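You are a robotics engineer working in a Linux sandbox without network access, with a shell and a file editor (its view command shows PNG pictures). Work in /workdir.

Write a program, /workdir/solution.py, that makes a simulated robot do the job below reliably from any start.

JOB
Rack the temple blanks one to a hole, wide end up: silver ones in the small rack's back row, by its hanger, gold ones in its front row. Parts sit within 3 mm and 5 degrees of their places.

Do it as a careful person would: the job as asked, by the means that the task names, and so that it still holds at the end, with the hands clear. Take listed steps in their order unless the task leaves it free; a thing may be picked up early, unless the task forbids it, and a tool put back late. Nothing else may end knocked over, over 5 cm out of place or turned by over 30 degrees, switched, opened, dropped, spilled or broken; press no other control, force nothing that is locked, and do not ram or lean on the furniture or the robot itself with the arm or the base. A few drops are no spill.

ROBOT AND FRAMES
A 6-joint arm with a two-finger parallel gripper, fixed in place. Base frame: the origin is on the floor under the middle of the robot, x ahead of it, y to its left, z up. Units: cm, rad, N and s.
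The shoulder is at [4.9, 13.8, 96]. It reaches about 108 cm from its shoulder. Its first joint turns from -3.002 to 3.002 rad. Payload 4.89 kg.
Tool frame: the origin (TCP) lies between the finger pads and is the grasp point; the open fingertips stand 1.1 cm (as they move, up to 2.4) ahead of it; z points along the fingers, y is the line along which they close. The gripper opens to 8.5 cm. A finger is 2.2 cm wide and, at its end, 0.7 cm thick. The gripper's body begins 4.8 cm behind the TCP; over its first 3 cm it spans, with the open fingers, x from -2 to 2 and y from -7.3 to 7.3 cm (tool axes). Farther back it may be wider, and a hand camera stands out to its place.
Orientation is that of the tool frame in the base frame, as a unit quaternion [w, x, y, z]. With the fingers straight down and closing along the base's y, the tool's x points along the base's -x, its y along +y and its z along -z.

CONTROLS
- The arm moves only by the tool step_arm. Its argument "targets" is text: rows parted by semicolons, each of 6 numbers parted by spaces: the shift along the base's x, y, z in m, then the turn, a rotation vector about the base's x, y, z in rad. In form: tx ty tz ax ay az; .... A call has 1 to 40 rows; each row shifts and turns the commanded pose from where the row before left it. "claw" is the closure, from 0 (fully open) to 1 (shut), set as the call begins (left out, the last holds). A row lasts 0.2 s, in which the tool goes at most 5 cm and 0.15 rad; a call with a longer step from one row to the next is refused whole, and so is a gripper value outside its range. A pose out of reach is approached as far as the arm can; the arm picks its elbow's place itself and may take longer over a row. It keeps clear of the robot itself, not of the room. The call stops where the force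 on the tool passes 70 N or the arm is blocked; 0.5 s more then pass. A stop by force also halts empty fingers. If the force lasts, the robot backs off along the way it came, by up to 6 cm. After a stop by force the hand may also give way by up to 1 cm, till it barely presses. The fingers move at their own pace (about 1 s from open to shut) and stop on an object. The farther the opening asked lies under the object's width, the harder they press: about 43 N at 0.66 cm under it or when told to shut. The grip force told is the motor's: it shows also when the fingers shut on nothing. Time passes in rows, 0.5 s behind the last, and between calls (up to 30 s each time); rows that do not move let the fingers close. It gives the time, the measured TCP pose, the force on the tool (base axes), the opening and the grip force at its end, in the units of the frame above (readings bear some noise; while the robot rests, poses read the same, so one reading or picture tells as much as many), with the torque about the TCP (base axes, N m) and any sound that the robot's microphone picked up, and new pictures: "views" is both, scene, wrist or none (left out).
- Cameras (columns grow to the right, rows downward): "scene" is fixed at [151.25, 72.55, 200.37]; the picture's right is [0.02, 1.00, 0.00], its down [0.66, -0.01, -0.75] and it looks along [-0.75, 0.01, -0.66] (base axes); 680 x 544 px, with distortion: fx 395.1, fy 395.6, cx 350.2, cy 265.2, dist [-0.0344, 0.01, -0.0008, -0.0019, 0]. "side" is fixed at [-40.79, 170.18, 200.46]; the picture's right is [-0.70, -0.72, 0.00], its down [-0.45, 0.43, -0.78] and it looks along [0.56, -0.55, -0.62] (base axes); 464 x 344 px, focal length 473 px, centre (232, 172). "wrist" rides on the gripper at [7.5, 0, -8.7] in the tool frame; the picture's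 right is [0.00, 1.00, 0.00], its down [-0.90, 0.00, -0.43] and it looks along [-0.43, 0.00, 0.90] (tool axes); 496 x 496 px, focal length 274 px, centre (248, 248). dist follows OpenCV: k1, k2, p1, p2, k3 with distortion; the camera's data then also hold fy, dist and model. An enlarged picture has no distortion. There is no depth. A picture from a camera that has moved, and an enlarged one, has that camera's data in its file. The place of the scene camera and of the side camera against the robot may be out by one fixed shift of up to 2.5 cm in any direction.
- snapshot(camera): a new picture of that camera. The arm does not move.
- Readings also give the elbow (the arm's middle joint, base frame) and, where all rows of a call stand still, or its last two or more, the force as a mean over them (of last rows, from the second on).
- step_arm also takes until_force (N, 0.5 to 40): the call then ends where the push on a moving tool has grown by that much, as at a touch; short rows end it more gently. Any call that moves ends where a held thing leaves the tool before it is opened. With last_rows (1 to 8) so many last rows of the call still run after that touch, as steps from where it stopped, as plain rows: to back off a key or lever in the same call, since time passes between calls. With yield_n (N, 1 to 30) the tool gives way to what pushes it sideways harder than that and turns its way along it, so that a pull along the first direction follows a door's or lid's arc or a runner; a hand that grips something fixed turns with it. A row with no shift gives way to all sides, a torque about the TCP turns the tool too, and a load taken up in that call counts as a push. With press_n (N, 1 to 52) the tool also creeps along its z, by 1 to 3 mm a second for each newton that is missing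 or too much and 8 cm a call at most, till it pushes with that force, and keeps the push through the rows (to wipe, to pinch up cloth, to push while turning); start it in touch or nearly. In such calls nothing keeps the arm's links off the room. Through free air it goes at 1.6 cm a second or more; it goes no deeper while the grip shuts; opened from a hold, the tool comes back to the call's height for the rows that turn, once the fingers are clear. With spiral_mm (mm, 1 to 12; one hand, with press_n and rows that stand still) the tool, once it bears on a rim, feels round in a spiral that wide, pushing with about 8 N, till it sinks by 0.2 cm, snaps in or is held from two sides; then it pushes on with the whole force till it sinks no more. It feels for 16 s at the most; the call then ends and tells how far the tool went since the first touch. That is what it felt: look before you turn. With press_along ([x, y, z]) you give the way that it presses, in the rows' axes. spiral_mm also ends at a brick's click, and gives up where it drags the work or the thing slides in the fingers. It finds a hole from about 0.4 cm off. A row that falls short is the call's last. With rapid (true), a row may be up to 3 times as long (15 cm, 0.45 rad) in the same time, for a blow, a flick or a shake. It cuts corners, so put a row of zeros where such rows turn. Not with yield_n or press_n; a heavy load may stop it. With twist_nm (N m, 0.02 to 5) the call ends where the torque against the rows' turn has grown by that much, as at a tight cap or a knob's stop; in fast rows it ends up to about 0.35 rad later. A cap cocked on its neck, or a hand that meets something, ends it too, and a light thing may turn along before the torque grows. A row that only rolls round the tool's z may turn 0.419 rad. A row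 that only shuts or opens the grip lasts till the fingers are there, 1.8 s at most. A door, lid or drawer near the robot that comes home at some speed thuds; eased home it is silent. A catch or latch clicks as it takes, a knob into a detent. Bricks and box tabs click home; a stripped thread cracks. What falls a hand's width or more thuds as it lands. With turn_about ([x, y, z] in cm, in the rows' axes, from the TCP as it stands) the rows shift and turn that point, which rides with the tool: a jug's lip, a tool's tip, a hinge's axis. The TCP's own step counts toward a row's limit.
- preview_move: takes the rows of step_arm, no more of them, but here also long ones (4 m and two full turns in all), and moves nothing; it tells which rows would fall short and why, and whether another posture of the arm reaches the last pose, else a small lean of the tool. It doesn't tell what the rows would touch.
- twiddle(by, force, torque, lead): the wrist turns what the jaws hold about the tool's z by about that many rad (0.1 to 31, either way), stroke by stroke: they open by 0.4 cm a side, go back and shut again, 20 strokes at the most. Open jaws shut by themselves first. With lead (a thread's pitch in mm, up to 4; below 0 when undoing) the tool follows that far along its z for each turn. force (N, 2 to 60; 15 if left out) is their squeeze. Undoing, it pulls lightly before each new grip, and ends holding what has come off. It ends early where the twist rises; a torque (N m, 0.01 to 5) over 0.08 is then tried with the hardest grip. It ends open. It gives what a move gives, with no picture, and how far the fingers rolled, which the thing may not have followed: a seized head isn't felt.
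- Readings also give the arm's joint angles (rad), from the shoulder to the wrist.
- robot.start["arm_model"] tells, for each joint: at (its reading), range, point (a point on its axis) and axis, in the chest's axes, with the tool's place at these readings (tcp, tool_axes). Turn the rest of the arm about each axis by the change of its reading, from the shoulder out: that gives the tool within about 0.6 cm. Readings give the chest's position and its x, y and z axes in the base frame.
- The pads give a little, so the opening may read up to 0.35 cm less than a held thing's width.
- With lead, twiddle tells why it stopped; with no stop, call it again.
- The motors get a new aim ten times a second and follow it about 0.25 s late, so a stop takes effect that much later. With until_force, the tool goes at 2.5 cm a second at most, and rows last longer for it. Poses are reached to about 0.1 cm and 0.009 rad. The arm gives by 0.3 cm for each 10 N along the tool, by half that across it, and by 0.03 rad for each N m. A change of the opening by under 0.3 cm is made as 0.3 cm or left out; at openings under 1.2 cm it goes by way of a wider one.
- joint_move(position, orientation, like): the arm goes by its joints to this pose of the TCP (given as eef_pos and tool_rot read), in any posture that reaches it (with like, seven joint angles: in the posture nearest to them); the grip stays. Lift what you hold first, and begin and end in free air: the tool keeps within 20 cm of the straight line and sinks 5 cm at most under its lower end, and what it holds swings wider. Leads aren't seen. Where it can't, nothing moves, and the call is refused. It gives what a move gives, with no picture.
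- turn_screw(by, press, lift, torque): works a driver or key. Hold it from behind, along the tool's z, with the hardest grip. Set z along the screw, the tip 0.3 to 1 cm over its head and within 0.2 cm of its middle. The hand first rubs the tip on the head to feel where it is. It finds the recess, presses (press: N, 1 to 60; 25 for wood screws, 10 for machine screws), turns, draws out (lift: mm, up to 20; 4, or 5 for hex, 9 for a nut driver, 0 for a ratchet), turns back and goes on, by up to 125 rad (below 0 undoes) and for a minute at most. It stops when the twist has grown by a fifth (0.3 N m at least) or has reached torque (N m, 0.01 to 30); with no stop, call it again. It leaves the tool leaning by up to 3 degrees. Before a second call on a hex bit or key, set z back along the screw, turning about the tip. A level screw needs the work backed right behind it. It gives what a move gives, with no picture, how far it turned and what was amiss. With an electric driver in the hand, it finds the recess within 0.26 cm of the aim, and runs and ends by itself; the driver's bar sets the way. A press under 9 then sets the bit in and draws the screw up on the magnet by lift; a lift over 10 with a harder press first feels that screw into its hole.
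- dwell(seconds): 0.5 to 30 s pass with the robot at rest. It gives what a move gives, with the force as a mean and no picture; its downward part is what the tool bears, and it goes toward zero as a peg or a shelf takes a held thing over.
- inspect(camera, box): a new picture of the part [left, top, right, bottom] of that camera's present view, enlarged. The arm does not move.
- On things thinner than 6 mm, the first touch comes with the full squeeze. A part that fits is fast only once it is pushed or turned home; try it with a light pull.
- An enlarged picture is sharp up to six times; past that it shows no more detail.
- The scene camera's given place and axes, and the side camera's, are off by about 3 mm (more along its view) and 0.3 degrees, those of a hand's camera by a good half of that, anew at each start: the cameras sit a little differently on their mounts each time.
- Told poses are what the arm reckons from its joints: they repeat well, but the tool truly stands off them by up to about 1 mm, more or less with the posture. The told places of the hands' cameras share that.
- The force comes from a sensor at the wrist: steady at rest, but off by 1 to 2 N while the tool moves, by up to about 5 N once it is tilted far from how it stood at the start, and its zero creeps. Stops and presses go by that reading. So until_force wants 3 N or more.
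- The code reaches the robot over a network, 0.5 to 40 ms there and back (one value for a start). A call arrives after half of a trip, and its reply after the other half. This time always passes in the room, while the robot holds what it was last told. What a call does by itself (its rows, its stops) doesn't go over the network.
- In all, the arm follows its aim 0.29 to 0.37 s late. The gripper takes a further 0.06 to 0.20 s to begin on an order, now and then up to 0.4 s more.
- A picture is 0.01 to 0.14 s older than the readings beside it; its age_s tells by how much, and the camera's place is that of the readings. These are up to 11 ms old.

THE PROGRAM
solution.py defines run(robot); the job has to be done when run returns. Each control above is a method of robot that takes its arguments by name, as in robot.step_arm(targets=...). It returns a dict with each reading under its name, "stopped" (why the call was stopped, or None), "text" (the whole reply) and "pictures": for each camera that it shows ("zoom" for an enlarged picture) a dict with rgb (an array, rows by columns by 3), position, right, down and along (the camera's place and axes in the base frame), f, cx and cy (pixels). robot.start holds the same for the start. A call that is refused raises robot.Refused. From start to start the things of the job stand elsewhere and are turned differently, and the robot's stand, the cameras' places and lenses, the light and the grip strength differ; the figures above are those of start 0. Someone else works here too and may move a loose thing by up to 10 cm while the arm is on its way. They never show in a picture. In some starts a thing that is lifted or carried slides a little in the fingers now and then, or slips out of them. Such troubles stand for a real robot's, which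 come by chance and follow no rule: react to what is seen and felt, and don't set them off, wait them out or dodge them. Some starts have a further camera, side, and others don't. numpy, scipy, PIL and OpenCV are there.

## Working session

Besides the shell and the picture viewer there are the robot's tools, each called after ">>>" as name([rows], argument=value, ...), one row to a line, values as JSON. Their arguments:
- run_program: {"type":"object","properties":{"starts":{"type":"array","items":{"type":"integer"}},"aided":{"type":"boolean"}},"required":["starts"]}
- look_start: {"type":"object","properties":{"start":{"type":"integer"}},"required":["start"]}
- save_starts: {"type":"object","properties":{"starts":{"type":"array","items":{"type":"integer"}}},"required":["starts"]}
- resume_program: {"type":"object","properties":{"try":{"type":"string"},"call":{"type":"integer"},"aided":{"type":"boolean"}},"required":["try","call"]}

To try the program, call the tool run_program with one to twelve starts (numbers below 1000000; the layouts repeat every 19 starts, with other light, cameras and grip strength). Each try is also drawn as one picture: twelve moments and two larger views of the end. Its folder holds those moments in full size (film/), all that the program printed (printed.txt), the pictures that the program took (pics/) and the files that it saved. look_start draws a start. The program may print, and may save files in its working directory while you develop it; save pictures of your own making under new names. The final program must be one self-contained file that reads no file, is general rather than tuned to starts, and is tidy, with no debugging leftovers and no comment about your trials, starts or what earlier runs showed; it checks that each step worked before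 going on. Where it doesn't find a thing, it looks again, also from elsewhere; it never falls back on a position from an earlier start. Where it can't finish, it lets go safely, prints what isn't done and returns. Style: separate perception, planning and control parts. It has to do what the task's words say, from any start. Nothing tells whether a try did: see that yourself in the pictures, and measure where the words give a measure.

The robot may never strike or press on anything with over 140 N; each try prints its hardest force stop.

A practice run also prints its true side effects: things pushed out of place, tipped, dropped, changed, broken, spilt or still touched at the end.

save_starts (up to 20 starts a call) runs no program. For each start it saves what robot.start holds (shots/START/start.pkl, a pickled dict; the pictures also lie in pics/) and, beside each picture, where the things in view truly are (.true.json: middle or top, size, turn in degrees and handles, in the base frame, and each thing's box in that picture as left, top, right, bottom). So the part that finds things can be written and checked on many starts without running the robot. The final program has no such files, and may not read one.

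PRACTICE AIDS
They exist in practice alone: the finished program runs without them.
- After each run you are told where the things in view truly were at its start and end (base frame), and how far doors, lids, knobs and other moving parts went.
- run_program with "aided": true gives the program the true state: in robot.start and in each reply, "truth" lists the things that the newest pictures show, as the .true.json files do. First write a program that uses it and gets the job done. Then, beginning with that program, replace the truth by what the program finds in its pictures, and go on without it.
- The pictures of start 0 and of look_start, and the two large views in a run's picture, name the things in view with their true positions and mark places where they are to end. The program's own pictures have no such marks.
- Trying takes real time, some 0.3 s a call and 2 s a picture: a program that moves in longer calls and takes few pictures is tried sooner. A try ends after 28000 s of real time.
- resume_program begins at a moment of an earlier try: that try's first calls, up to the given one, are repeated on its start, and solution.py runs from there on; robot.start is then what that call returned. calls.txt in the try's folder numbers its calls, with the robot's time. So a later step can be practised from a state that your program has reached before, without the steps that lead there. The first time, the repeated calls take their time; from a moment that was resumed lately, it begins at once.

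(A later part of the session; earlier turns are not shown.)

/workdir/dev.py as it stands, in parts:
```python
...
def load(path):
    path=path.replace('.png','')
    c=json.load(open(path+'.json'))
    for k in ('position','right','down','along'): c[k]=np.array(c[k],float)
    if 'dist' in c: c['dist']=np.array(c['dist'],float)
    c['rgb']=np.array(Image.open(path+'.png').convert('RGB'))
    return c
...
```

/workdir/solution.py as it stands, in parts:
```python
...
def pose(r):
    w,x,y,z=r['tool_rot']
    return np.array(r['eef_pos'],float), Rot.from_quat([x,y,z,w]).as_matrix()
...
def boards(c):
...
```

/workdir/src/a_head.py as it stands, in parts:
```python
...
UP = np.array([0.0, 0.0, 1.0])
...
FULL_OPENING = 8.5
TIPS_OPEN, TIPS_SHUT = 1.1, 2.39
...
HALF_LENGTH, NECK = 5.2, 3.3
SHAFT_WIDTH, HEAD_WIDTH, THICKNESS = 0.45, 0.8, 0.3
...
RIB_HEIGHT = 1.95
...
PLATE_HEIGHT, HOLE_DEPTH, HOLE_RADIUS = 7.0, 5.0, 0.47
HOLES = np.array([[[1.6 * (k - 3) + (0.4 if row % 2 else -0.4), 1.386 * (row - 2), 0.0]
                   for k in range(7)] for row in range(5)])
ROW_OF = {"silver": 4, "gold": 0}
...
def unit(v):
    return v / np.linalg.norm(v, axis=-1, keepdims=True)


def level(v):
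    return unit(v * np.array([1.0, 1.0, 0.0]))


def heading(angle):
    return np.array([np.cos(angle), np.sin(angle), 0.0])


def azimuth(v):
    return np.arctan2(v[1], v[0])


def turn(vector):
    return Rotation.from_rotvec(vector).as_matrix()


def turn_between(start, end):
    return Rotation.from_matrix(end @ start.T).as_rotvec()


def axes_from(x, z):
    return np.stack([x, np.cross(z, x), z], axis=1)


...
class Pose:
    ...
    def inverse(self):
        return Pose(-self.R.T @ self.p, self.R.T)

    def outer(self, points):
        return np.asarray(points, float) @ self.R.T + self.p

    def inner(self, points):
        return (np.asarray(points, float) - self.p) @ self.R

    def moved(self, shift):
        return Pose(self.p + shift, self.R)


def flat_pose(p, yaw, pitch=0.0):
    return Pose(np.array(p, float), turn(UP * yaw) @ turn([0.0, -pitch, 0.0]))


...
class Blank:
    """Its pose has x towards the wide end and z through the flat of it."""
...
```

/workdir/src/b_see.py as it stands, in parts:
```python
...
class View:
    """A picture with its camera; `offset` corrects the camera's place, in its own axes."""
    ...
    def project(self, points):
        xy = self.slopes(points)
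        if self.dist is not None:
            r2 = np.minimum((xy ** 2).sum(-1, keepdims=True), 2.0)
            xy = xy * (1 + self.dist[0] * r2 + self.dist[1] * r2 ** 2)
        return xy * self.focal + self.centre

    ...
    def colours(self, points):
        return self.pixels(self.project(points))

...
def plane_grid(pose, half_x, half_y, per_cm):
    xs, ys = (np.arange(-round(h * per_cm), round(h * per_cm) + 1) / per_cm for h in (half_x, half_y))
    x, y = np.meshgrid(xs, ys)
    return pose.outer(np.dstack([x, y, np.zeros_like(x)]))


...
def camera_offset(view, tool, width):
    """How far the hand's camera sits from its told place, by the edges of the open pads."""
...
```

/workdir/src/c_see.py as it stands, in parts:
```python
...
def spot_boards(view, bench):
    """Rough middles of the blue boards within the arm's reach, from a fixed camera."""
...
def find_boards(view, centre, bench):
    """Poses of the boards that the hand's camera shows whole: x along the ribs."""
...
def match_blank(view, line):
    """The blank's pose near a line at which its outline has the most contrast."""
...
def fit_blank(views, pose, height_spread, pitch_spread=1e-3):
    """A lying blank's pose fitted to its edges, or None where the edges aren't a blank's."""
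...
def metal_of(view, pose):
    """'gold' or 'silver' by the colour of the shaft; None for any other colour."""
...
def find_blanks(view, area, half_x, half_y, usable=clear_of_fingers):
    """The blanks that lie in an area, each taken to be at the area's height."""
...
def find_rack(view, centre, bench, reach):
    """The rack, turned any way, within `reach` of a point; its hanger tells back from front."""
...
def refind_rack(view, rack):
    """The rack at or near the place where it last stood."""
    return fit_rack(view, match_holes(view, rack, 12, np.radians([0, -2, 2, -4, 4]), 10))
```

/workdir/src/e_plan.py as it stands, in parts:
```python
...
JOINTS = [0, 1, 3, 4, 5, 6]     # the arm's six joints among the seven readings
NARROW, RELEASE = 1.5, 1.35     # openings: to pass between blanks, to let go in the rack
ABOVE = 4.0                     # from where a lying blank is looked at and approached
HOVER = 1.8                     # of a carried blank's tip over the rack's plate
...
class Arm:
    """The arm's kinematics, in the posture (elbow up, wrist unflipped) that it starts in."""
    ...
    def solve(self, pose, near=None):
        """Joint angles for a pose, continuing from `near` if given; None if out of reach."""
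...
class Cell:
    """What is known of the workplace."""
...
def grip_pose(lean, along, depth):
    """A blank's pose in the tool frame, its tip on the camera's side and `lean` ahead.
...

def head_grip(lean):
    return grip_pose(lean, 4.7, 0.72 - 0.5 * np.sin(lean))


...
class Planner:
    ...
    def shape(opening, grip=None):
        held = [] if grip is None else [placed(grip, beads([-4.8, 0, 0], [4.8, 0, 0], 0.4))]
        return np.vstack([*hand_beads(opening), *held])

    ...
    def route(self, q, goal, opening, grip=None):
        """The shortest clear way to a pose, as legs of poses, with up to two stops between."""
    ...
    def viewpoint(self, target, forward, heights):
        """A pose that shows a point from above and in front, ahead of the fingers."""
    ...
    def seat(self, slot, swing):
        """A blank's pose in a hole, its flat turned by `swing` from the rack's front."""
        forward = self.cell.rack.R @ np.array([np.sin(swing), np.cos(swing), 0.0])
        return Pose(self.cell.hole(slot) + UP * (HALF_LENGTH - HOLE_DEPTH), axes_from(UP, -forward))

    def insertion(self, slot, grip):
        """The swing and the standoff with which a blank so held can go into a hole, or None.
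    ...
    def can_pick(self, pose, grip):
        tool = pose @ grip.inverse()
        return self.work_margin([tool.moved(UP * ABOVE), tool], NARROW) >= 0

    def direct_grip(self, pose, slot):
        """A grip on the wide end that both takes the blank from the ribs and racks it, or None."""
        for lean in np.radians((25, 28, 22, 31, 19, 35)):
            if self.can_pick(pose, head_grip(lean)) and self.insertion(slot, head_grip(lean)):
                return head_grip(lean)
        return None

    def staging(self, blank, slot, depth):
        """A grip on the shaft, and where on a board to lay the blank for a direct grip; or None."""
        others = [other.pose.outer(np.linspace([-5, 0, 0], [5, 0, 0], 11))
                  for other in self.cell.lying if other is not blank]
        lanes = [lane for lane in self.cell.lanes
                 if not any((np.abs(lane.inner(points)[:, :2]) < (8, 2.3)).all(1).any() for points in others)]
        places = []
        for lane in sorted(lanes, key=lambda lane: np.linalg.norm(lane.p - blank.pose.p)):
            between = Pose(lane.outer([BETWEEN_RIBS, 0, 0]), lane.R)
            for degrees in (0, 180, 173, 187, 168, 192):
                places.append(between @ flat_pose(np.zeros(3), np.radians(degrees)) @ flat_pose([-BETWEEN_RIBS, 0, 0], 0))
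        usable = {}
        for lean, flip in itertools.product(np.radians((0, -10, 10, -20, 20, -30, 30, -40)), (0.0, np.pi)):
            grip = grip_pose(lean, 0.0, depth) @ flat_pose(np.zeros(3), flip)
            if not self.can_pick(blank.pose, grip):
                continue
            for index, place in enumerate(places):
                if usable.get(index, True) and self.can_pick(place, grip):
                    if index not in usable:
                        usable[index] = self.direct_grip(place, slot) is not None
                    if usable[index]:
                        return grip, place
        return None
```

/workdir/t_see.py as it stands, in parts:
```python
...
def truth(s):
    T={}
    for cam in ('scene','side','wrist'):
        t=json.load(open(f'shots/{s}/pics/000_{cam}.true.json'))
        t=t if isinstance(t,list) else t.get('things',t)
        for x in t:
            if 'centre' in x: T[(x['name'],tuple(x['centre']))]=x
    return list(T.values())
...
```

View /workdir/tmp/a.png

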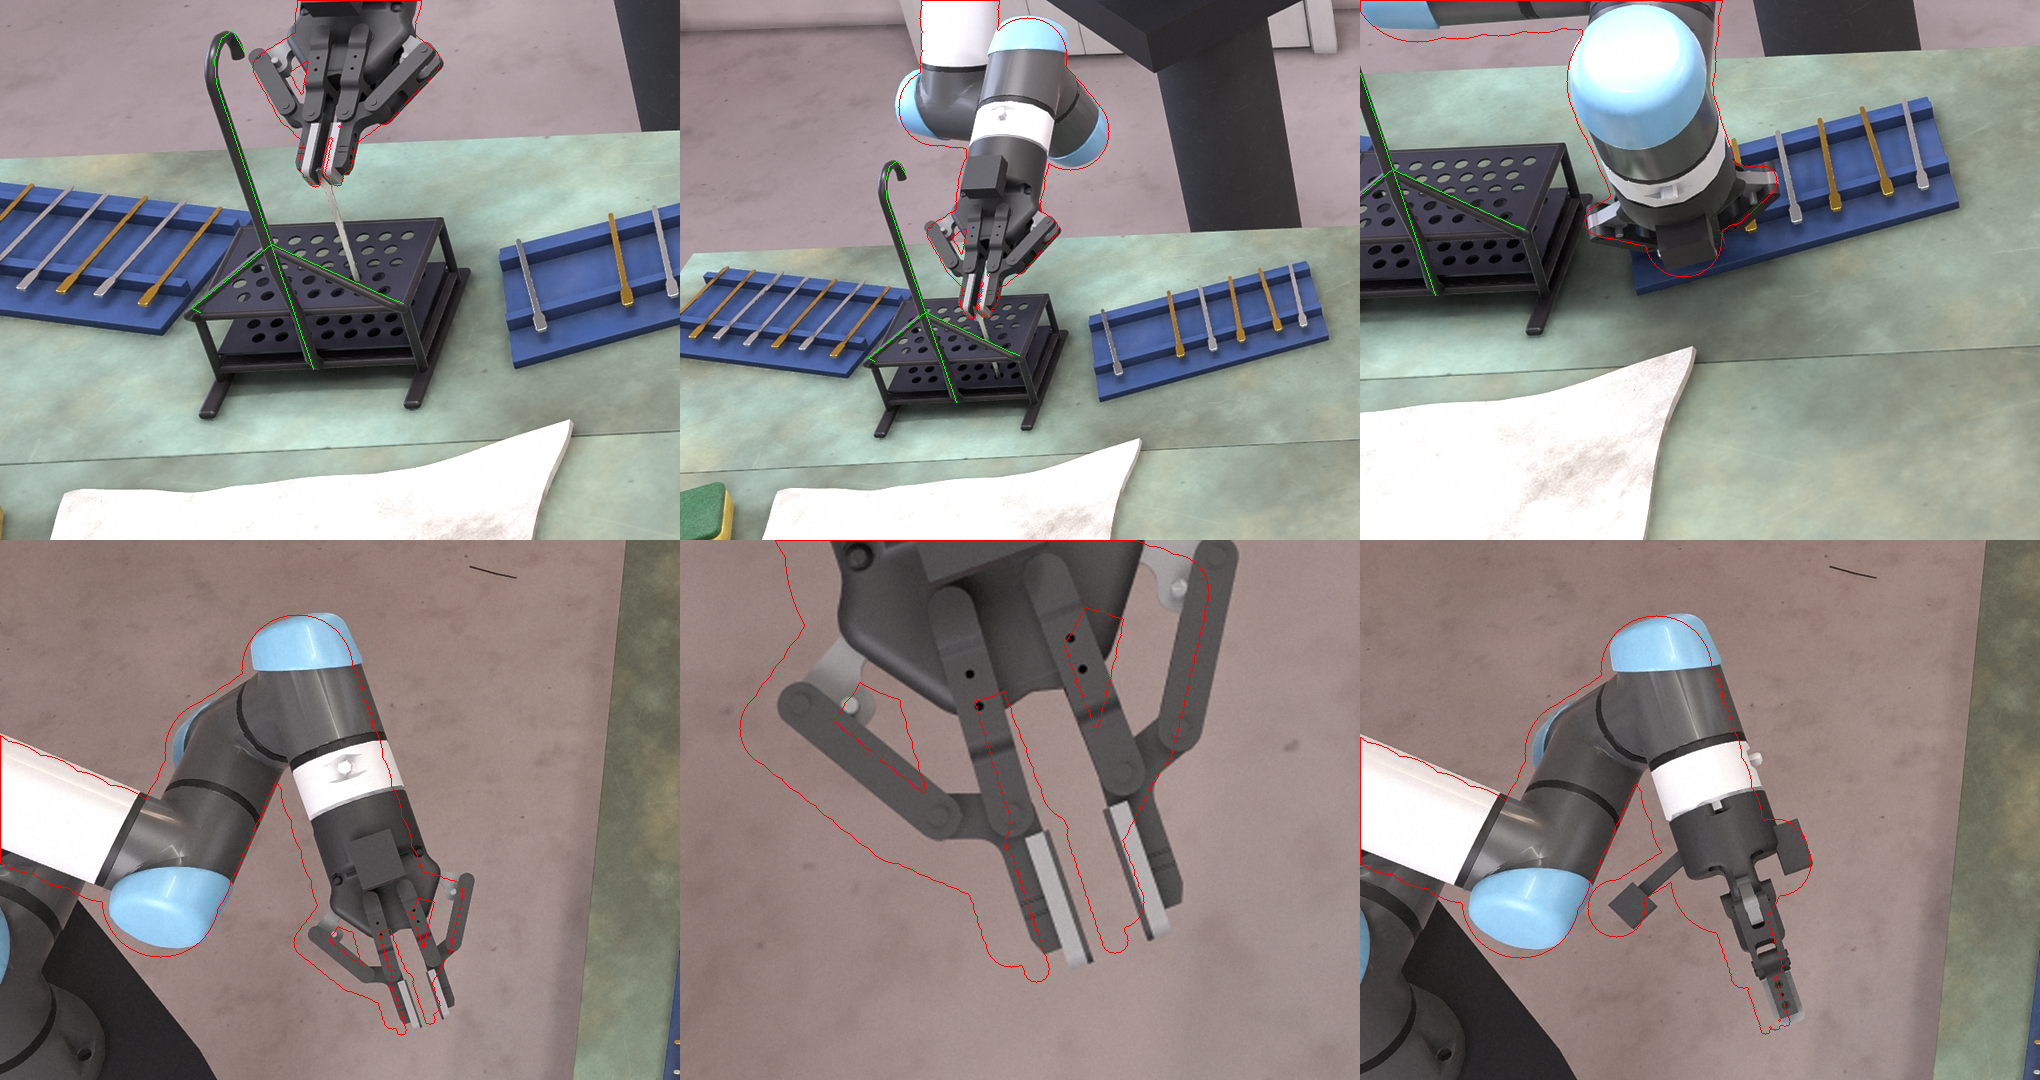

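```bash
cd /workdir; cat > t_plan.py <<'E'
from t_see import *
exec(open('src/e_plan.py').read())
KN={1:(64.2,61.3),2:(71.2,40.1),17:(71.2,61.3),0:(78.3,47.2)}
def cell_of(s):
    T=truth(s); st=pickle.load(open(f'shots/{s}/start.pkl','rb'))
    B=[Blank(flat_pose(x['centre'],np.radians(x['yaw']+90)),x['name'].split()[0]) for x in T if 'temple blank' in x['name']]
    r=[x['centre'][:2] for x in T if 'small' in x['name']]
    o=r[0] if r else KN.get(s)
    if o is None:
        v=View(st['pictures']['scene']); m=np.mean([b.pose.p for b in B],0)+[4.5,4.5,0]
        best=None
        for i in range(8):
            for j in range(9):
                c=flat_pose([57.1+3.535*i-.5,36.6+3.535*j-.5,83],-np.pi/4)
                if np.linalg.norm(c.p[:2]-m[:2])>9: continue
                g=v.colours(plane_grid(c.moved(-UP*1.5),7,4,2)).mean()
                if best is None or g<best[0]: best=(g,c.p[:2]+.5)
        o=best[1]
    cell=Cell(); cell.rack=flat_pose([o[0]-.5,o[1]-.5,83],-np.pi/4); cell.lying=B; cell.lanes=[b.pose for b in B]
    for sg in (-1,1):
        G=[b for b in B if cell.rack.inner(b.pose.p)[0]*sg>0]
        cell.boards.append(flat_pose(np.mean([b.pose.p for b in G],0)-UP*2.1,np.mean([azimuth(b.pose.R[:,0]) for b in G])-np.pi/2))
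    return st,cell
if __name__=='__main__':
  for s in map(int,sys.argv[1:]):
    st,cell=cell_of(s); arm=Arm(st); P=Planner(arm,cell); out=[]; t0=time.time(); q=arm.rest
    def go(goal,op,grip=None):
        global q
        w=P.route(q,goal,op,grip)
        if w is None: q=arm.solve(goal); return '!'
        q=arm.solve(goal); return str(len(w))
    vp=P.viewpoint(cell.rack.p-UP*5,cell.rack.R[:,1],(42,46)); 
    pre=go(vp,8.5) if vp else 'NOVIEW'
    for col in ('silver','gold'):
        for k in range(6,-1,-1):
            slot=(ROW_OF[col],k); C=sorted([b for b in cell.lying if b.colour==col],key=lambda b:np.linalg.norm(b.pose.p))
            if not C: continue
            ch=next(((b,g) for b in C for g in [P.direct_grip(b.pose,slot)] if g),None); tag=''
            if ch: b,g=ch; pose=b.pose
            else:
                ch=next(((b,x) for b in C for x in [P.staging(b,slot,0.6)] if x),None)
                if not ch: out.append('FAIL'); continue
                b,(g,pose)=ch; tag='S%d'%round(np.degrees(np.arcsin(abs(g.R[2,0]))))+('f' if g.R[0,0]>0 else '')+'d%d:'%np.linalg.norm(pose.p-b.pose.p)
                tag+=go((b.pose@g.inverse()).moved(UP*ABOVE),NARROW)+go((pose@g.inverse()).moved(UP*ABOVE),.45,g)+' '
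                g=P.direct_grip(pose,slot)
            sw,so=P.insertion(slot,g); seat=P.seat(slot,sw); low=seat@g.inverse()
            r=go((pose@g.inverse()).moved(UP*ABOVE),NARROW)+go(low.moved(UP*(HOLE_DEPTH+HOVER)+seat.R[:,2]*so),.8,g)
            cell.lying.remove(b); cell.filled.add(slot); q=arm.solve(low.moved(seat.R[:,2]*4+UP*2))
            out.append(tag+'a%d/%d/%d:'%(round(np.degrees(np.arcsin(-g.R[2,0]))),round(np.degrees(sw)),so)+r)
    print(s,cell.rack.p[:2],vp and np.round(vp.p),pre,' | '.join(out),round(time.time()-t0),flush=True)
E
export OMP_NUM_THREADS=1; (python t_plan.py 0 1 2 3 4 5 6 7 8 9 > tmp/p1.txt 2>&1 & python t_plan.py 10 11 12 13 14 15 16 17 18 > tmp/p2.txt 2>&1; wait); cat tmp/p1.txt tmp/p2.txt
```

```text
0 [77.8 46.7] [ 74.  43. 112.] 1 a19/42/6:12 | a19/42/6:22 | S0d1:11 a25/50/6:12 | S0d1:21 a25/50/6:13 | S0d1:11 a25/50/6:12 | S0d1:11 a25/50/6:13 | S0d1:11 a25/50/6:12 | S0d1:11 a25/55/6:11 | S0d1:11 a25/55/6:11 | S0d1:21 a25/55/6:12 | S0d1:11 a25/55/6:11 | S0d1:21 a25/55/6:12 | S10d6:21 a25/55/6:12 | S10d9:21 a25/55/6:12 6
1 [63.7 60.8] [ 60.  57. 112.] 1 S0d1:11 a25/50/6:12 | S0d1:11 a25/50/6:12 | S0d1:11 a25/50/6:12 | S0d1:11 a25/50/6:12 | S0d1:21 a25/50/6:13 | S0d1:21 a25/50/6:13 | S0d1:21 a25/50/6:13 | S0d1:11 a25/55/6:12 | S0d1:11 a25/55/6:12 | S0d1:11 a25/55/6:12 | S0d1:31 a25/55/6:12 | S0d1:31 a25/55/6:12 | S0d1:31 a25/55/6:12 | FAIL 7
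2 [70.7 39.6] [ 67.  36. 112.] 1 a19/42/6:12 | a22/46/6:12 | a25/50/6:12 | a25/50/6:12 | a19/50/6:22 | S0d1:21 a25/50/6:12 | S0d1:11 a25/50/6:12 | a25/55/6:11 | a25/55/6:11 | a25/55/6:11 | a19/55/6:22 | a19/55/6:22 | S0d1:21 a25/55/6:12 | S0d1:21 a25/55/6:12 3
3 [63.67  60.845] [ 60.  58. 112.] 1 a25/50/6:12 | a25/50/6:12 | a19/50/6:12 | S0d1:11 a25/50/6:12 | S0d1:21 a25/50/6:12 | S0d1:21 a25/50/6:12 | S0d1:11 a25/50/6:12 | a22/55/6:11 | a19/55/6:11 | S0d1:11 a25/55/6:11 | S0d1:22 a25/55/6:12 | S0d1:21 a25/55/6:12 | S0d1:21 a25/55/6:12 | S0d1:21 a25/55/6:12 4
4 [67.205 57.31 ] [ 64.  54. 112.] 1 S0d1:11 a25/50/6:12 | S0d1:11 a25/50/6:12 | S0d1:11 a25/50/6:12 | S0d1:11 a25/50/6:12 | S0d1:11 a25/50/6:12 | S10d16:11 a25/50/6:12 | S0d1:21 a25/55/6:12 | S0d1:21 a25/55/6:12 | S0d1:11 a25/55/6:11 | S0d1:21 a25/55/6:12 | S0d1:21 a25/55/6:12 4
5 [70.74  60.845] [ 64.  54. 113.] 1 S0d1:11 a25/50/6:12 | S0d1:21 a25/50/6:13 | S0d1:11 a25/50/6:12 | S0d1:11 a25/50/6:12 | S0d1:11 a25/50/6:12 | S0d1:11 a25/50/6:12 | S0d1:11 a25/50/6:12 | S0d1:11 a25/55/6:11 | S0d1:11 a25/55/6:11 | S0d1:21 a25/55/6:12 | S0d1:11 a25/55/6:11 | S0d1:21 a25/55/6:12 | S0d1:21 a25/55/6:12 | S0d1:21 a25/55/6:12 6
6 [60.135 46.705] [ 57.  43. 112.] 1 a25/50/6:12 | a22/46/6:12 | a25/50/6:12 | a25/50/6:22 | a25/50/6:23 | a25/50/6:22 | a25/50/6:11 | a25/55/6:11 | a25/55/6:22 | a25/55/6:11 | a25/55/6:11 | a25/55/6:21 | a25/55/6:21 | S10d1:22 a25/55/6:12 3
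7 [60.1 50.2] [ 57.  47. 112.] 1 a25/50/6:12 | a25/50/6:12 | a25/50/6:12 | a25/50/6:22 | a25/50/6:22 | S0d1:11 a25/50/6:11 | S0d1:13 a25/50/6:11 | a25/55/6:11 | a25/55/6:11 | a25/55/6:22 | a25/55/6:22 | a25/55/6:11 | a25/55/6:21 | a25/55/6:21 3
8 [77.8 53.8] [ 71.  47. 113.] 1 S0d1:11 a25/50/6:12 | S0d1:11 a25/50/6:12 | S0d1:11 a25/50/6:12 | S0d1:11 a25/50/6:13 | S0d1:21 a25/50/6:12 | S0d1:21 a25/50/6:12 | S0d1:11 a25/50/6:12 | S0d1:11 a25/55/6:12 | S0d1:11 a25/55/6:12 | S0d1:11 a25/55/6:12 | S0d1:21 a25/55/6:12 | S0d1:21 a25/55/6:12 | S0d1:21 a25/55/6:12 | S10d9:21 a25/55/6:12 7
9 [63.7 46.7] [ 60.  43. 112.] 1 a25/50/6:12 | a25/50/6:22 | a22/50/6:12 | a25/50/6:12 | a25/50/6:33 | a25/50/6:23 | a19/50/6:23 | a25/55/6:11 | a22/55/6:11 | a25/55/6:11 | a25/55/6:22 | S0d1:22 a25/55/6:12 | S0d1:21 a25/55/6:12 | S0d1:21 a25/55/6:12 4
10 [67.2 43.2] [ 64.  40. 112.] 1 a25/50/6:12 | a25/50/6:12 | a25/50/6:12 | a25/50/6:12 | S0d1:21 a25/50/6:12 | S0d1:21 a25/50/6:12 | S0d1:21 a25/50/6:12 | a22/55/6:11 | a25/55/6:11 | a25/55/6:11 | S0d1:23 a35/55/6:12 | S0d1:21 a25/55/6:12 | S0d1:21 a25/55/6:12 | S0d1:21 a25/55/6:12 4
11 [70.74 50.24] [ 67.  47. 112.] 1 S0d1:11 a25/50/6:12 | S0d1:11 a25/50/6:12 | S0d1:11 a25/50/6:12 | S0d1:21 a25/50/6:12 | S0d1:21 a25/50/6:12 | FAIL | FAIL | S0d1:11 a25/55/6:11 | S0d1:31 a25/55/6:12 | S0d1:21 a25/55/6:12 | S10d6:21 a25/55/6:12 | FAIL | FAIL | FAIL 5
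12 [67.205 57.31 ] [ 64.  54. 112.] 1 a25/50/6:12 | a25/50/6:22 | a25/50/6:12 | a25/50/6:22 | a25/50/6:12 | a19/50/6:11 | a22/50/6:12 | a25/55/6:11 | a25/55/6:21 | a25/55/6:11 | a22/55/6:11 | a25/55/6:21 | a19/55/6:21 | S0d1:21 a25/55/6:11 2
13 [67.2 43.2] [ 64.  40. 112.] 1 a25/50/6:12 | a25/50/6:12 | a25/50/6:12 | a19/50/6:23 | S0d1:11 a25/50/6:12 | S0d1:21 a25/50/6:12 | S0d1:21 a25/50/6:12 | a25/55/6:11 | a25/55/6:11 | a25/55/6:11 | a19/55/6:22 | S0d1:21 a25/55/6:12 | S0d1:21 a25/55/6:12 | S0d1:21 a25/55/6:12 4
14 [63.7 39.6] [ 60.  36. 112.] 1 a25/50/6:12 | a25/50/6:12 | a25/50/6:12 | a25/50/6:12 | a19/50/6:33 | S0d1:21 a25/50/6:12 | S0d1:21 a25/50/6:12 | a25/55/6:11 | a25/55/6:11 | a25/55/6:11 | a22/55/6:22 | a19/55/6:32 | S0d1:21 a25/55/6:12 | S0d1:21 a25/55/6:12 4
15 [63.7 46.7] [ 60.  43. 112.] 1 a22/46/6:12 | a25/50/6:12 | a19/50/6:12 | a25/50/6:12 | a25/50/6:22 | a25/50/6:23 | a25/50/6:23 | a25/55/6:11 | a25/55/6:11 | a25/55/6:11 | a25/55/6:22 | a25/55/6:22 | S0d1:21 a25/55/6:12 | S0d1:21 a25/55/6:12 3
16 [63.67  46.705] [ 60.  43. 112.] 1 a25/50/6:12 | a25/50/6:12 | a25/50/6:12 | a25/50/6:12 | a25/50/6:33 | a25/50/6:22 | a22/50/6:23 | a25/55/6:11 | a25/55/6:11 | a25/55/6:11 | a25/55/6:22 | a25/55/6:22 | a22/55/6:32 | a19/55/6:21 3
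17 [70.7 60.8] [ 64.  54. 113.] 1 a19/42/6:12 | a19/42/6:22 | S0d1:11 a25/50/6:12 | S0d1:21 a25/50/6:13 | S0d1:11 a25/50/6:12 | S0d1:21 a25/50/6:12 | S0d1:11 a25/50/6:12 | S0d1:11 a25/55/6:11 | S0d1:11 a25/55/6:11 | S0d1:22 a25/55/6:12 | S0d1:11 a25/55/6:11 | S0d1:21 a25/55/6:12 | S0d1:21 a25/55/6:12 | S0d1:21 a25/55/6:12 6
18 [60.1 43.2] [ 57.  40. 112.] 1 a25/50/6:12 | a25/50/6:12 | a25/50/6:12 | a25/50/6:12 | a25/50/6:23 | a25/50/6:33 | a22/50/6:33 | a25/55/6:11 | a25/55/6:11 | a25/55/6:11 | a25/55/6:22 | a19/55/6:32 | S30d3:21 a25/55/6:12 | S0d1:21 a25/55/6:12 4
```

```bash
cd /workdir/src; python - <<'E'
s=open('e_plan.py').read()
old=s[s.index("        usable = {}\n"):]
new='''        usable = {}
        for roll, lean, flip in itertools.product(np.radians((0, 12, -12, 24, -24)),
                                                  np.radians((0, -10, 10, -20, 20, -30, 30, -40)), (0.0, np.pi)):
            grip = grip_pose(lean, 0.0, depth) @ flat_pose(np.zeros(3), flip)
            if not self.can_pick(rolled(blank.pose, roll), grip):
                continue
            for index, place in enumerate(places):
                if usable.get(index, True) and self.can_pick(place, grip):
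                    if index not in usable:
                        usable[index] = self.direct_grip(place, slot) is not None
                    if usable[index]:
                        return grip, roll, place
        return None


'''
s=s.replace(old,new)
s=s.replace('''def head_grip(lean):''','''def rolled(pose, angle):
    return Pose(pose.p, pose.R @ turn([angle, 0.0, 0.0]))


def head_grip(lean):''')
open('e_plan.py','w').write(s)
E
cat > d_see.py <<'E'
def fit_held(view, tool, grip):
    return grip


E
cat > f_ctl.py <<'E'
# ======================================================================================
# Control
# ======================================================================================

class Setback(Exception):
    """A step didn't work; the job goes on after a new look."""


class Hand:
    """The robot's controls, in terms of poses."""

    def __init__(self, robot):
        self.robot, self.reading = robot, robot.start
        self.offset = np.zeros(3)
        self.opening = robot.start["width"]

    @property
    def pose(self):
        w, x, y, z = self.reading["tool_rot"]
        return Pose(np.array(self.reading["eef_pos"]), Rotation.from_quat([x, y, z, w]).as_matrix())

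    @property
    def joints(self):
        return np.array(self.reading["joint angles"])[JOINTS]

    @property
    def width(self):
        return self.reading["width"]

    def holds(self):
        return self.opening == 0 and self.width > 0.2

    def run_rows(self, rows, **options):
        text = ";".join(" ".join(f"{value:.6f}" for value in row) for row in rows)
        self.reading = self.robot.step_arm(targets=text, **options)
        return not self.reading["stopped"]

    def follow(self, legs, step=4.5, **options):
        """Go through the poses of each leg, pausing at its end. False if the arm was stopped."""
        course = []
        for leg in legs:
            corners = [course[-1] if course else self.pose] + leg
            spans = [(b.p - a.p, turn_between(a.R, b.R)) for a, b in zip(corners, corners[1:])]
            ends = np.cumsum([0] + [max(np.linalg.norm(d) / step, np.linalg.norm(r) / 0.135, 1e-6) for d, r in spans])
            for at in np.linspace(0, ends[-1], int(ends[-1]) + 2)[1:]:
                k = min(np.searchsorted(ends, at), len(spans)) - 1
                t = (at - ends[k]) / (ends[k + 1] - ends[k])
                course.append(Pose(corners[k].p + t * spans[k][0], turn(t * spans[k][1]) @ corners[k].R))
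            course.append(course[-1])
        for first in range(0, len(course), 39):
            poses = [self.pose] + course[first:first + 39]
            rows = [[*(b.p - a.p) / 100, *turn_between(a.R, b.R)] for a, b in zip(poses, poses[1:])]
            if not self.run_rows(rows, **options):
                return False
        return True

    def line(self, goal, step=2.0, **options):
        return self.follow([[goal]], step, **options)

    def feel(self, goal, force=4.0, step=0.4):
        """Go straight towards a pose until something is touched. True if nothing was."""
        for _ in range(4):
            before = self.pose.p
            if self.line(goal, step, until_force=force):
                return True
            if np.linalg.norm(self.pose.p - before) < 0.25 or (self.opening == 0 and not self.holds()):
                break
        return False

    def settle(self, goal, points, tolerance):
        """Correct the pose until the tool's `points` are level-wise within the tolerance."""
        for _ in range(6):
            if np.linalg.norm((self.pose.outer(points) - goal.outer(points))[:, :2], axis=1).max() <= tolerance:
                return
            self.line(goal)

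    def open_to(self, opening):
        self.opening = opening
        self.run_rows([np.zeros(6)], claw=1 - opening / FULL_OPENING)

    def look(self):
        return View(self.robot.snapshot(camera="wrist")["pictures"]["wrist"], self.offset)

    def zoom(self, view, points):
        """An enlarged picture of the part of the present view that holds the points."""
        uv = view.project(points)
        side = int(np.clip(np.ptp(uv, axis=0).max(), view.size.min() / 6, view.size.min()))
        left, top = np.clip((uv.min(0) + uv.max(0) - side) / 2, 0, view.size - side).astype(int).tolist()
        reply = self.robot.inspect(camera="wrist", box=[left, top, left + side, top + side])
        return View(reply["pictures"]["zoom"], self.offset)


def corners(pose, half_x, half_y):
    return pose.outer([[x, y, 0] for x in (-half_x, half_x) for y in (-half_y, half_y)])


E
cat > g_job.py <<'E'
# ======================================================================================
# The job
# ======================================================================================

class Job:
    def __init__(self, robot):
        self.robot, self.hand, self.cell = robot, Hand(robot), Cell()
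        self.planner = Planner(Arm(robot.start), self.cell)
        self.grip = None                        # of the blank in the hand

    def travel(self, goal):
        way = goal and self.planner.route(self.hand.joints, goal, self.hand.width, self.grip)
        if not way:
            raise Setback("there is no clear way for the arm")
        if not self.hand.follow(way) or np.linalg.norm(self.hand.pose.p - goal.p) > 1.0:
            raise Setback("the arm was stopped on its way")

    # ---- looking ----

    def first_targets(self):
        """Where to look for the rack: by the boards in the fixed cameras, then all over."""
        seen = [spot_boards(View(picture), self.cell.bench)
                for name, picture in self.robot.start["pictures"].items() if name != "wrist"]
        pairs = [np.mean(spots, 0) for spots in seen if len(spots) == 2 and np.linalg.norm(spots[0] - spots[1]) < 65]
        sweep = [75 * heading(angle) + UP * self.cell.bench for angle in np.radians((0, 40, -40, 80, -80))]
        return pairs + [spot for spots in seen for spot in spots] + sweep

    def locate_rack(self):
        hand, cell = self.hand, self.cell
        for target in self.first_targets():
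            pose = self.planner.viewpoint(target, level(target), (44, 48))
            if pose is None:
                continue
            self.travel(pose)
            view = hand.look()
            rack = find_rack(view, target, cell.bench, 30)
            offset = rack and camera_offset(view, hand.pose, hand.width)
            if offset is not None:
                hand.offset = offset
                rack = find_rack(hand.zoom(view, corners(rack, 10, 10)), rack.p, cell.bench, 3)
                if rack:
                    cell.rack, cell.bench = rack, rack.p[2] - PLATE_HEIGHT
                    return spot_boards(view, cell.bench)
        raise Setback("the rack was not found")

    def scan_board(self, spot):
        hand, cell = self.hand, self.cell
        self.travel(self.planner.viewpoint(spot, cell.rack.R[:, 1], (28, 34, 42)))
        view = hand.look()
        for board in find_boards(view, spot, cell.bench):
            if np.linalg.norm(board.p - spot) < 15:
                cell.boards.append(board)
                area = board.moved(UP * (RIB_HEIGHT + THICKNESS / 2))
                blanks = find_blanks(hand.zoom(view, corners(area, 12.5, 7)), area, 12.5, 7.5)
                cell.lying += blanks
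                cell.lanes += [blank.pose for blank in blanks]

    def survey(self):
        spots = self.locate_rack()
        self.hand.open_to(NARROW)
        for spot in spots:
            self.scan_board(spot)

    # ---- handling ----

    def pick(self, blank, grip, roll=0.0):
        hand = self.hand
        self.travel((rolled(blank.pose, roll) @ grip.inverse()).moved(UP * ABOVE))
        view = hand.look()
        pose = fit_blank([view], match_blank(view, blank.pose), 0.15)
        if pose is None or metal_of(view, pose) != blank.colour:
            raise Setback("a blank is not where it was")
        goal = rolled(pose, roll) @ grip.inverse()
        if not hand.feel(goal, step=0.5):
            hand.line(hand.pose.moved(UP * ABOVE))
            raise Setback("the fingers met something")
        hand.settle(goal, [[0, 0, TIPS_SHUT]], 0.2)
        hand.open_to(0)
        self.cell.lying.remove(blank)
        self.grip = centred(hand.pose.inverse() @ rolled(pose, roll))
        hand.line(hand.pose.moved(UP * ABOVE))
        if not hand.holds():
            raise Setback("a blank was not gripped")

    def lay(self, place, colour):
        hand = self.hand
        goal = place @ self.grip.inverse()
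        self.travel(goal.moved(UP * ABOVE))
        hand.feel(goal.moved(UP * 0.05), step=0.5)
        blank = Blank(flat_pose((hand.pose @ self.grip).p, azimuth(place.R[:, 0])), colour)
        hand.open_to(NARROW)
        self.grip = None
        self.cell.lying.append(blank)
        hand.line(hand.pose.moved(UP * ABOVE))
        return blank

    def insert(self, slot):
        hand, cell = self.hand, self.cell
        plan = self.planner.insertion(slot, self.grip) or (np.radians(46), 6.0)
        swing, standoff = plan
        seat = self.planner.seat(slot, swing)
        back = seat.R[:, 2]
        self.travel((seat @ self.grip.inverse()).moved(UP * (HOLE_DEPTH + HOVER) + back * standoff))
        view = hand.look()
        rack = refind_rack(view, cell.rack)
        if rack is None:
            raise Setback("the rack is not where it was")
        cell.rack = rack
        self.grip = fit_held(view, hand.pose, self.grip)
        goal = self.planner.seat(slot, swing) @ self.grip.inverse()
        ends = self.grip.outer([[-HALF_LENGTH, 0, 0], [HALF_LENGTH, 0, 0]])
        over = goal.moved(UP * (HOLE_DEPTH + 0.7))
        hand.line(over)
        hand.settle(over, ends, 0.1)
        hand.feel(goal.moved(UP * -0.4))
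        hand.open_to(RELEASE)
        self.grip = None
        cell.filled.add(slot)
        hand.line(hand.pose.moved(back * 4 + UP), step=1.0)
        hand.open_to(NARROW)
        hand.look()

    def rack_one(self, colour, slot):
        planner = self.planner
        blanks = sorted((b for b in self.cell.lying if b.colour == colour), key=lambda b: np.linalg.norm(b.pose.p))
        for blank in blanks:
            grip = planner.direct_grip(blank.pose, slot)
            if grip:
                break
        else:
            for blank in blanks:
                plan = planner.staging(blank, slot, 0.6)
                if plan:
                    break
            else:
                raise Setback("no blank can be reached")
            grip, roll, place = plan
            self.pick(blank, grip, roll)
            blank = self.lay(place, colour)
            grip = planner.direct_grip(place, slot)
        self.pick(blank, grip)
        self.insert(slot)

    def do(self):
        self.survey()
        for colour, row in ROW_OF.items():
            for place in reversed(range(HOLES.shape[1])):
                self.rack_one(colour, (row, place))


def centred(grip):
    """The pads press a blank into the plane midway between them."""
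    along = unit(grip.R[:, 0] * [1, 0, 1])
    face = unit(np.cross(along, [0, np.sign(grip.R[1, 1]), 0]))
    return Pose(grip.p * [1, 0, 1], axes_from(along, face))


def run(robot):
    Job(robot).do()
E
cat > z_dev.py <<'E'


# ---- development hooks ----
import json as _json, time as _time, traceback as _tb, sys as _sys
np.set_printoptions(precision=2, suppress=True, linewidth=220)
_LOG = []


class _Spy:
    def __init__(self, robot):
        self._r, self.start, self.Refused, self.n = robot, robot.start, robot.Refused, 0
        self.last = None

    def __getattr__(self, name):
        fn = getattr(self._r, name)

        def call(**kw):
            r = fn(**kw)
            self.n += 1
            f, who = _sys._getframe(1), []
            while f and len(who) < 8:
                who.append(f.f_code.co_name); f = f.f_back
            who = [w for w in who if w not in ('run_rows', 'follow', 'line', 'do', 'run', '_run')][:3]
            job = _JOB[0] if _JOB else None
            e = dict(n=self.n, call=name, who=who, kw={k: v for k, v in kw.items() if k != 'targets'},
                     **{k: r.get(k) for k in ('time', 'eef_pos', 'tool_rot', 'contact_force', 'width', 'gripper_force', 'joint angles', 'stopped', 'truth')})
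            if name == 'step_arm': e['text'] = r['text'][:600]
            if job:
                e['offset'] = job.hand.offset.tolist()
                if job.grip is not None: e['grip'] = [job.grip.p.tolist(), job.grip.R.tolist()]
                if job.cell.rack is not None: e['rack'] = [job.cell.rack.p.tolist(), job.cell.rack.R.tolist()]
                e['filled'] = sorted(job.cell.filled)
            _LOG.append(e)
            return r
        return call


_JOB = []
_init = Job.__init__


def _spy_init(self, robot):
    _init(self, robot); _JOB.append(self)


Job.__init__ = _spy_init
_run = run


def run(robot):
    t0 = _time.time()
    spy = _Spy(robot)
    try:
        _run(spy)
    except Exception:
        print(_tb.format_exc()[-700:])
    finally:
        _json.dump(dict(start={k: robot.start.get(k) for k in ('truth', 'arm_model', 'chest position', 'chest axes')}, log=_LOG), open('log.json', 'w'))
        print('calls', spy.n, 'sim', _LOG[-1]['time'] if _LOG else None, 'real', round(_time.time() - t0))
E
cd ..; cat > build.sh <<'E'
#!/bin/sh
cd /workdir/src; cat a_head.py b_see.py c_see.py d_see.py e_plan.py f_ctl.py g_job.py > ../main.py
if [ "$1" = final ]; then cp ../main.py ../solution.py; else cat ../main.py z_dev.py $1 > ../solution.py; fi
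cd ..; python -c "import solution"
E
chmod +x build.sh; ./build.sh
```

```text
(no output)
```

>>> run_program(starts=[7,20], aided=true)

```text
start 7: the program ran to its end; ended at 39 s after 26 calls; force stops 0; side effects: none; picture: runs/007_start7/film.png
truly, at the start (base frame, cm): silver temple blank middle [32.3, 66.5, 78.1], turned -28.0 degrees; gold temple blank middle [34.7, 64.9, 78.1], turned -25.0 degrees; gold temple blank middle [37.9, 63.4, 78.1], turned -28.0 degrees; silver temple blank middle [40.7, 62.2, 78.1], turned -26.0 degrees; gold temple blank middle [43.4, 60.5, 78.1], turned -26.0 degrees; silver temple blank middle [46.5, 59.2, 78.1], turned -28.0 degrees; silver temple blank middle [49.1, 57.9, 78.1], turned -25.0 degrees; gold temple blank middle [64.7, 35.7, 78.1], turned -56.0 degrees; silver temple blank middle [66.3, 32.5, 78.1], turned -59.0 degrees; gold temple blank middle [68.0, 30.0, 78.1], turned -57.0 degrees; silver temple blank middle [69.9, 27.5, 78.1], turned -57.0 degrees; silver temple blank middle [71.4, 24.4, 78.1], turned -59.0 degrees; gold temple blank middle [73.2, 22.1, 78.1], turned -56.0 degrees; gold temple blank middle [75.0, 19.1, 78.1], turned -59.0 degrees; small coating rack middle [60.6, 50.7, 91.2], turned -45.0 degrees; ribbed board middle [69.8, 27.3, 77.0], turned -58.0 degrees
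truly, at the end (base frame, cm): silver temple blank middle [32.3, 66.5, 78.1], turned -28.0 degrees; gold temple blank middle [34.7, 64.9, 78.1], turned -25.0 degrees; gold temple blank middle [37.9, 63.4, 78.1], turned -28.0 degrees; silver temple blank middle [40.7, 62.2, 78.1], turned -26.0 degrees; gold temple blank middle [43.4, 60.5, 78.1], turned -26.0 degrees; silver temple blank middle [46.5, 59.2, 78.1], turned -28.0 degrees; silver temple blank middle [49.1, 57.9, 78.1], turned -25.0 degrees; gold temple blank middle [64.7, 35.7, 78.1], turned -56.0 degrees; gold temple blank middle [68.0, 30.0, 78.1], turned -57.0 degrees; silver temple blank middle [69.9, 27.5, 78.1], turned -57.0 degrees; silver temple blank middle [71.4, 24.4, 78.1], turned -59.0 degrees; gold temple blank middle [73.2, 22.1, 78.1], turned -56.0 degrees; gold temple blank middle [75.0, 19.1, 78.1], turned -59.0 degrees; ribbed board middle [40.6, 62.1, 77.0], turned -27.0 degrees; small coating rack middle [60.6, 50.7, 91.2], turned -45.0 degrees; stained cotton rag middle [78.3, 73.2, 76.3], its own corners [[53.9, 70.3, 76.7], [79.7, 50.4, 76.4], [100.6, 75.3, 76.5], [74.8, 95.3, 76.3]], 100% lying open
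Traceback (most recent call last):
  File "solution.py", line 1082, in run
    _run(spy)
    ~~~~^^^^^
  File "solution.py", line 1028, in run
    Job(robot).do()
    ~~~~~~~~~~~~~^^
  File "solution.py", line 1017, in do
    self.rack_one(colour, (row, place))
    ~~~~~~~~~~~~~^^^^^^^^^^^^^^^^^^^^^^
  File "solution.py", line 1010, in rack_one
    self.pick(blank, grip)
    ~~~~~~~~~^^^^^^^^^^^^^
  File "solution.py", line 941, in pick
    raise Setback("a blank is not where it was")
<run_path>.Setback: a blank is not where it was

calls 26 sim None real 66

start 20: the program ran to its end; ended at 343 s after 179 calls; force stops 0; side effects: none; picture: runs/007_start20/film.png
truly, at the start (base frame, cm): gold temple blank middle [36.9, 78.4, 78.1], turned -23.0 degrees; gold temple blank middle [40.1, 77.0, 78.1], turned -27.0 degrees; silver temple blank middle [42.9, 75.9, 78.1], turned -25.0 degrees; gold temple blank middle [45.7, 74.2, 78.1], turned -25.0 degrees; silver temple blank middle [51.4, 71.7, 78.1], turned -23.0 degrees; gold temple blank middle [72.3, 53.2, 78.1], turned -48.0 degrees; silver temple blank middle [74.3, 50.3, 78.1], turned -51.0 degrees; gold temple blank middle [76.4, 48.0, 78.1], turned -50.0 degrees; silver temple blank middle [78.5, 45.8, 78.1], turned -49.0 degrees; silver temple blank middle [80.5, 42.9, 78.1], turned -52.0 degrees; gold temple blank middle [82.5, 40.9, 78.1], turned -48.0 degrees; gold temple blank middle [84.8, 38.1, 78.1], turned -52.0 degrees
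truly, at the end (base frame, cm): gold temple blank middle [36.6, 77.4, 78.1], turned 164.0 degrees; gold temple blank middle [40.1, 77.0, 78.1], turned -27.0 degrees; gold temple blank middle [45.6, 74.2, 78.1], turned -25.0 degrees; gold temple blank middle [72.3, 53.2, 78.1], turned -48.0 degrees; silver temple blank middle [64.5, 64.2, 83.2], turned -96.0 degrees; gold temple blank middle [76.4, 48.0, 78.1], turned -50.0 degrees; silver temple blank middle [63.4, 65.3, 83.2], turned -94.0 degrees; silver temple blank middle [62.3, 66.4, 83.2], turned -95.0 degrees; gold temple blank middle [82.5, 40.9, 78.1], turned -48.0 degrees; gold temple blank middle [84.8, 38.1, 78.1], turned -52.0 degrees; ribbed board middle [42.9, 75.7, 77.0], turned -25.0 degrees; small coating rack middle [64.2, 61.3, 91.2], turned -45.0 degrees; steel strip middle [31.2, 115.4, 76.1], turned 102.0 degrees
Traceback (most recent call last):
  File "solution.py", line 1082, in run
    _run(spy)
    ~~~~^^^^^
  File "solution.py", line 1028, in run
    Job(robot).do()
    ~~~~~~~~~~~~~^^
  File "solution.py", line 1017, in do
    self.rack_one(colour, (row, place))
    ~~~~~~~~~~~~~^^^^^^^^^^^^^^^^^^^^^^
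  File "solution.py", line 1010, in rack_one
    self.pick(blank, grip)
    ~~~~~~~~~^^^^^^^^^^^^^
  File "solution.py", line 941, in pick
    raise Setback("a blank is not where it was")
<run_path>.Setback: a blank is not where it was

calls 179 sim None real 548
```

```bash
cd /workdir; wc -l main.py; cat > lg.py <<'E'
import sys,json,glob
from main import *
from dev import load
np.set_printoptions(precision=2,suppress=True,linewidth=220)
def L(run):
    d=glob.glob(f'runs/{run}*')[0] if '_' not in run else f'runs/{run}'
    f=glob.glob(d+'/**/log.json',recursive=True)[0]
    return d,json.load(open(f))
def tool(e):
    w,x,y,z=e['tool_rot']; return Pose(np.array(e['eef_pos']),Rotation.from_quat([x,y,z,w]).as_matrix())
def blanks(e): return [t for t in e.get('truth') or [] if 'temple blank' in t['name']]
def show(run,a=0,b=9999):
    d,J=L(run)
    for e in J['log']:
        if not a<=e['n']<=b: continue
        s=f"{e['n']} {e['call'][:4]} {'/'.join(e['who'][:2])}"
        if e['eef_pos']:
            s+=f" t{e['time']} {np.array(e['eef_pos'])} F{e['contact_force']} w{e['width']} {(e['stopped'] or '')[:60]}"
            if 'grip' in e and blanks(e):
                T=tool(e); c=T.outer(e['grip'][0]); t=min(blanks(e),key=lambda t:np.linalg.norm(t['centre']-c))
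                G=T.R@np.array(e['grip'][1])
                s+=f" held {G.T@(t['centre']-c)} tilt {t['tilt']}/{np.degrees(np.arccos(abs(G[2,0]))):.0f}"
        print(s)
if __name__=='__main__': show(sys.argv[1],*map(int,sys.argv[2:]))
E
python lg.py 007_start7; ls runs/007_start7 runs/007_start7/pics | grep -v json | tr '\n' ' '; python lg.py 007_start20 150
```

```text
1028 main.py
1 step travel/locate_rack t2.0 [ 51.04  39.07 112.57] F[0.0, 0.7, -0.4] w8.53 
2 snap look/locate_rack
3 insp zoom/locate_rack
4 step open_to/survey t4.8 [ 51.02  39.07 112.59] F[0.0, 0.6, -0.1] w1.51 
5 step travel/scan_board t7.1 [69.22 26.13 96.41] F[0.2, 0.3, 0.1] w1.57 
6 snap look/scan_board
7 insp zoom/scan_board
8 step travel/scan_board t10.6 [41.55 60.21 96.43] F[0.1, 0.0, 0.0] w1.57 
9 snap look/scan_board
10 insp zoom/scan_board
11 step travel/pick t14.8 [70.95 35.42 83.68] F[-1.2, 0.6, -1.0] w1.57 
12 snap look/pick
13 step feel/pick t17.3 [70.89 35.39 79.73] F[-1.5, 0.7, -0.6] w1.51 
14 step open_to/pick t19.0 [70.89 35.4  79.73] F[-1.7, 0.7, -1.0] w0.76 
15 step pick/rack_one t20.4 [70.92 35.4  83.71] F[-1.3, 0.9, -1.9] w0.76  held [ 0.04 -0.09  0.11] tilt 90/90
16 step travel/insert t24.6 [57.41 49.72 95.45] F[2.6, 0.1, -0.4] w0.76  held [ 0.14 -0.05 -0.08] tilt 0/0
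17 snap look/insert
18 step insert/rack_one t26.4 [63.59 49.25 94.34] F[2.9, 0.4, 0.5] w0.76  held [ 0.05 -0.1  -0.  ] tilt 0/0
19 step feel/insert t30.4 [63.56 49.25 88.59] F[2.9, 0.7, 1.1] w0.76 stopped in row 17: the force on the tool changed by as much  held [ 0.1  -0.1  -0.03] tilt 0/0
20 step feel/insert t31.5 [63.54 49.23 88.59] F[3.1, 0.7, 1.3] w0.76 stopped in row 2: the force on the tool changed by as much a held [ 0.1  -0.08 -0.05] tilt 0/0
21 step open_to/insert t32.6 [63.54 49.23 88.58] F[2.9, 0.7, 0.6] w1.35  held [ 0.11 -0.02  0.46] tilt 6/0
22 step insert/rack_one t34.4 [59.52 49.57 89.57] F[3.4, 0.8, 0.2] w1.35 
23 step open_to/insert t35.3 [59.52 49.56 89.54] F[3.2, 0.3, 0.2] w1.35 
24 snap look/insert
25 step travel/pick t39.3 [40.36 68.25 83.7 ] F[-0.7, 0.4, -1.1] w1.35 
26 snap look/pick
runs/007_start7: calls.txt film film.png pics printed.txt solution.py  runs/007_start7/pics: 000_scene.png 000_side.png 000_wrist.png 002_wrist.png 003_zoom.png 007_wrist.png 008_zoom.png 010_wrist.png 011_zoom.png 014_wrist.png 020_wrist.png 029_wrist.png 032_wrist.png 150 step pick/rack_one t285.5 [80.56 42.98 83.84] F[-0.2, -0.5, -1.1] w0.4  held [-0.03 -0.03  0.04] tilt 90/90
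151 step travel/lay t291.3 [79.57 42.02 83.81] F[-0.1, 0.2, -0.7] w0.4  held [-0.09  0.02 -0.03] tilt 90/90
152 step feel/lay t293.8 [79.44 42.06 79.96] F[-0.4, -0.3, 0.0] w0.4  held [-0.15 -0.02  0.02] tilt 90/90
153 step open_to/lay t294.8 [79.44 42.06 79.96] F[-0.3, -0.4, 0.5] w1.48  held [-0.15 -0.02 -0.08] tilt 90/90
154 step lay/rack_one t296.3 [79.44 42.07 84.02] F[-0.4, -0.5, -0.6] w1.48 
155 step travel/pick t298.0 [75.12 38.72 83.88] F[0.3, -0.3, 0.2] w1.48 
156 snap look/pick
157 step feel/pick t300.8 [75.35 38.78 79.7 ] F[-0.4, -0.2, 0.6] w1.48 
158 step open_to/pick t302.4 [75.35 38.77 79.7 ] F[-0.1, 0.0, 0.4] w0.76 
159 step pick/rack_one t303.9 [75.33 38.77 83.74] F[-0.1, 0.1, -0.5] w0.76  held [ 0.06  0.01 -0.  ] tilt 90/90
160 step travel/insert t309.8 [54.38 67.14 95.5 ] F[-0.4, 0.3, 0.0] w0.76  held [0.07 0.02 0.02] tilt 0/0
161 snap look/insert
162 step insert/rack_one t311.6 [60.33 66.65 94.55] F[-1.5, 0.2, -0.2] w0.76  held [ 0.13 -0.01  0.06] tilt 0/0
163 step feel/insert t315.8 [60.3  66.64 88.58] F[-0.5, 0.6, 0.7] w0.76 stopped in row 17: the force on the tool changed by as much  held [ 0.1  -0.01  0.03] tilt 0/0
164 step feel/insert t317.1 [60.31 66.59 88.58] F[-0.5, 0.7, 0.9] w0.76 stopped in row 2: the force on the tool changed by as much a held [0.09 0.05 0.05] tilt 0/0
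165 step open_to/insert t318.1 [60.3  66.59 88.58] F[-0.5, 0.3, -0.1] w1.36  held [ 0.09 -0.02 -0.37] tilt 4/0
166 step insert/rack_one t320.0 [56.3  66.94 89.55] F[-0.2, -0.1, -0.8] w1.36 
167 step open_to/insert t320.9 [56.31 66.94 89.54] F[-0.1, -0.1, -0.8] w1.36 
168 snap look/insert
169 step travel/pick t324.7 [36.85 78.45 83.88] F[0.5, -1.1, -0.2] w1.36 
170 snap look/pick
171 step feel/pick t327.4 [36.97 78.53 79.84] F[-0.3, -0.4, -0.1] w1.36 
172 step open_to/pick t328.7 [36.97 78.53 79.85] F[-0.2, -0.4, 0.3] w0.4 
173 step pick/rack_one t330.2 [36.96 78.53 83.79] F[0.3, -0.4, -1.3] w0.4  held [-0.1   0.01  0.1 ] tilt 90/90
174 step travel/lay t335.7 [36.52 77.18 83.9 ] F[-0.1, -0.4, -0.5] w0.4  held [-0.2   0.01 -0.01] tilt 90/90
175 step feel/lay t338.2 [36.5  77.18 79.92] F[-0.1, -0.2, 0.2] w0.4  held [-0.2   0.04  0.07] tilt 90/90
176 step open_to/lay t339.5 [36.5  77.19 79.92] F[0.2, -0.2, 0.0] w1.48  held [-0.19  0.04 -0.03] tilt 90/90
177 step lay/rack_one t341.0 [36.49 77.19 83.85] F[-0.5, -0.4, -0.8] w1.48 
178 step travel/pick t342.7 [35.07 71.93 83.82] F[-0.4, 0.1, 0.3] w1.48 
179 snap look/pick
```

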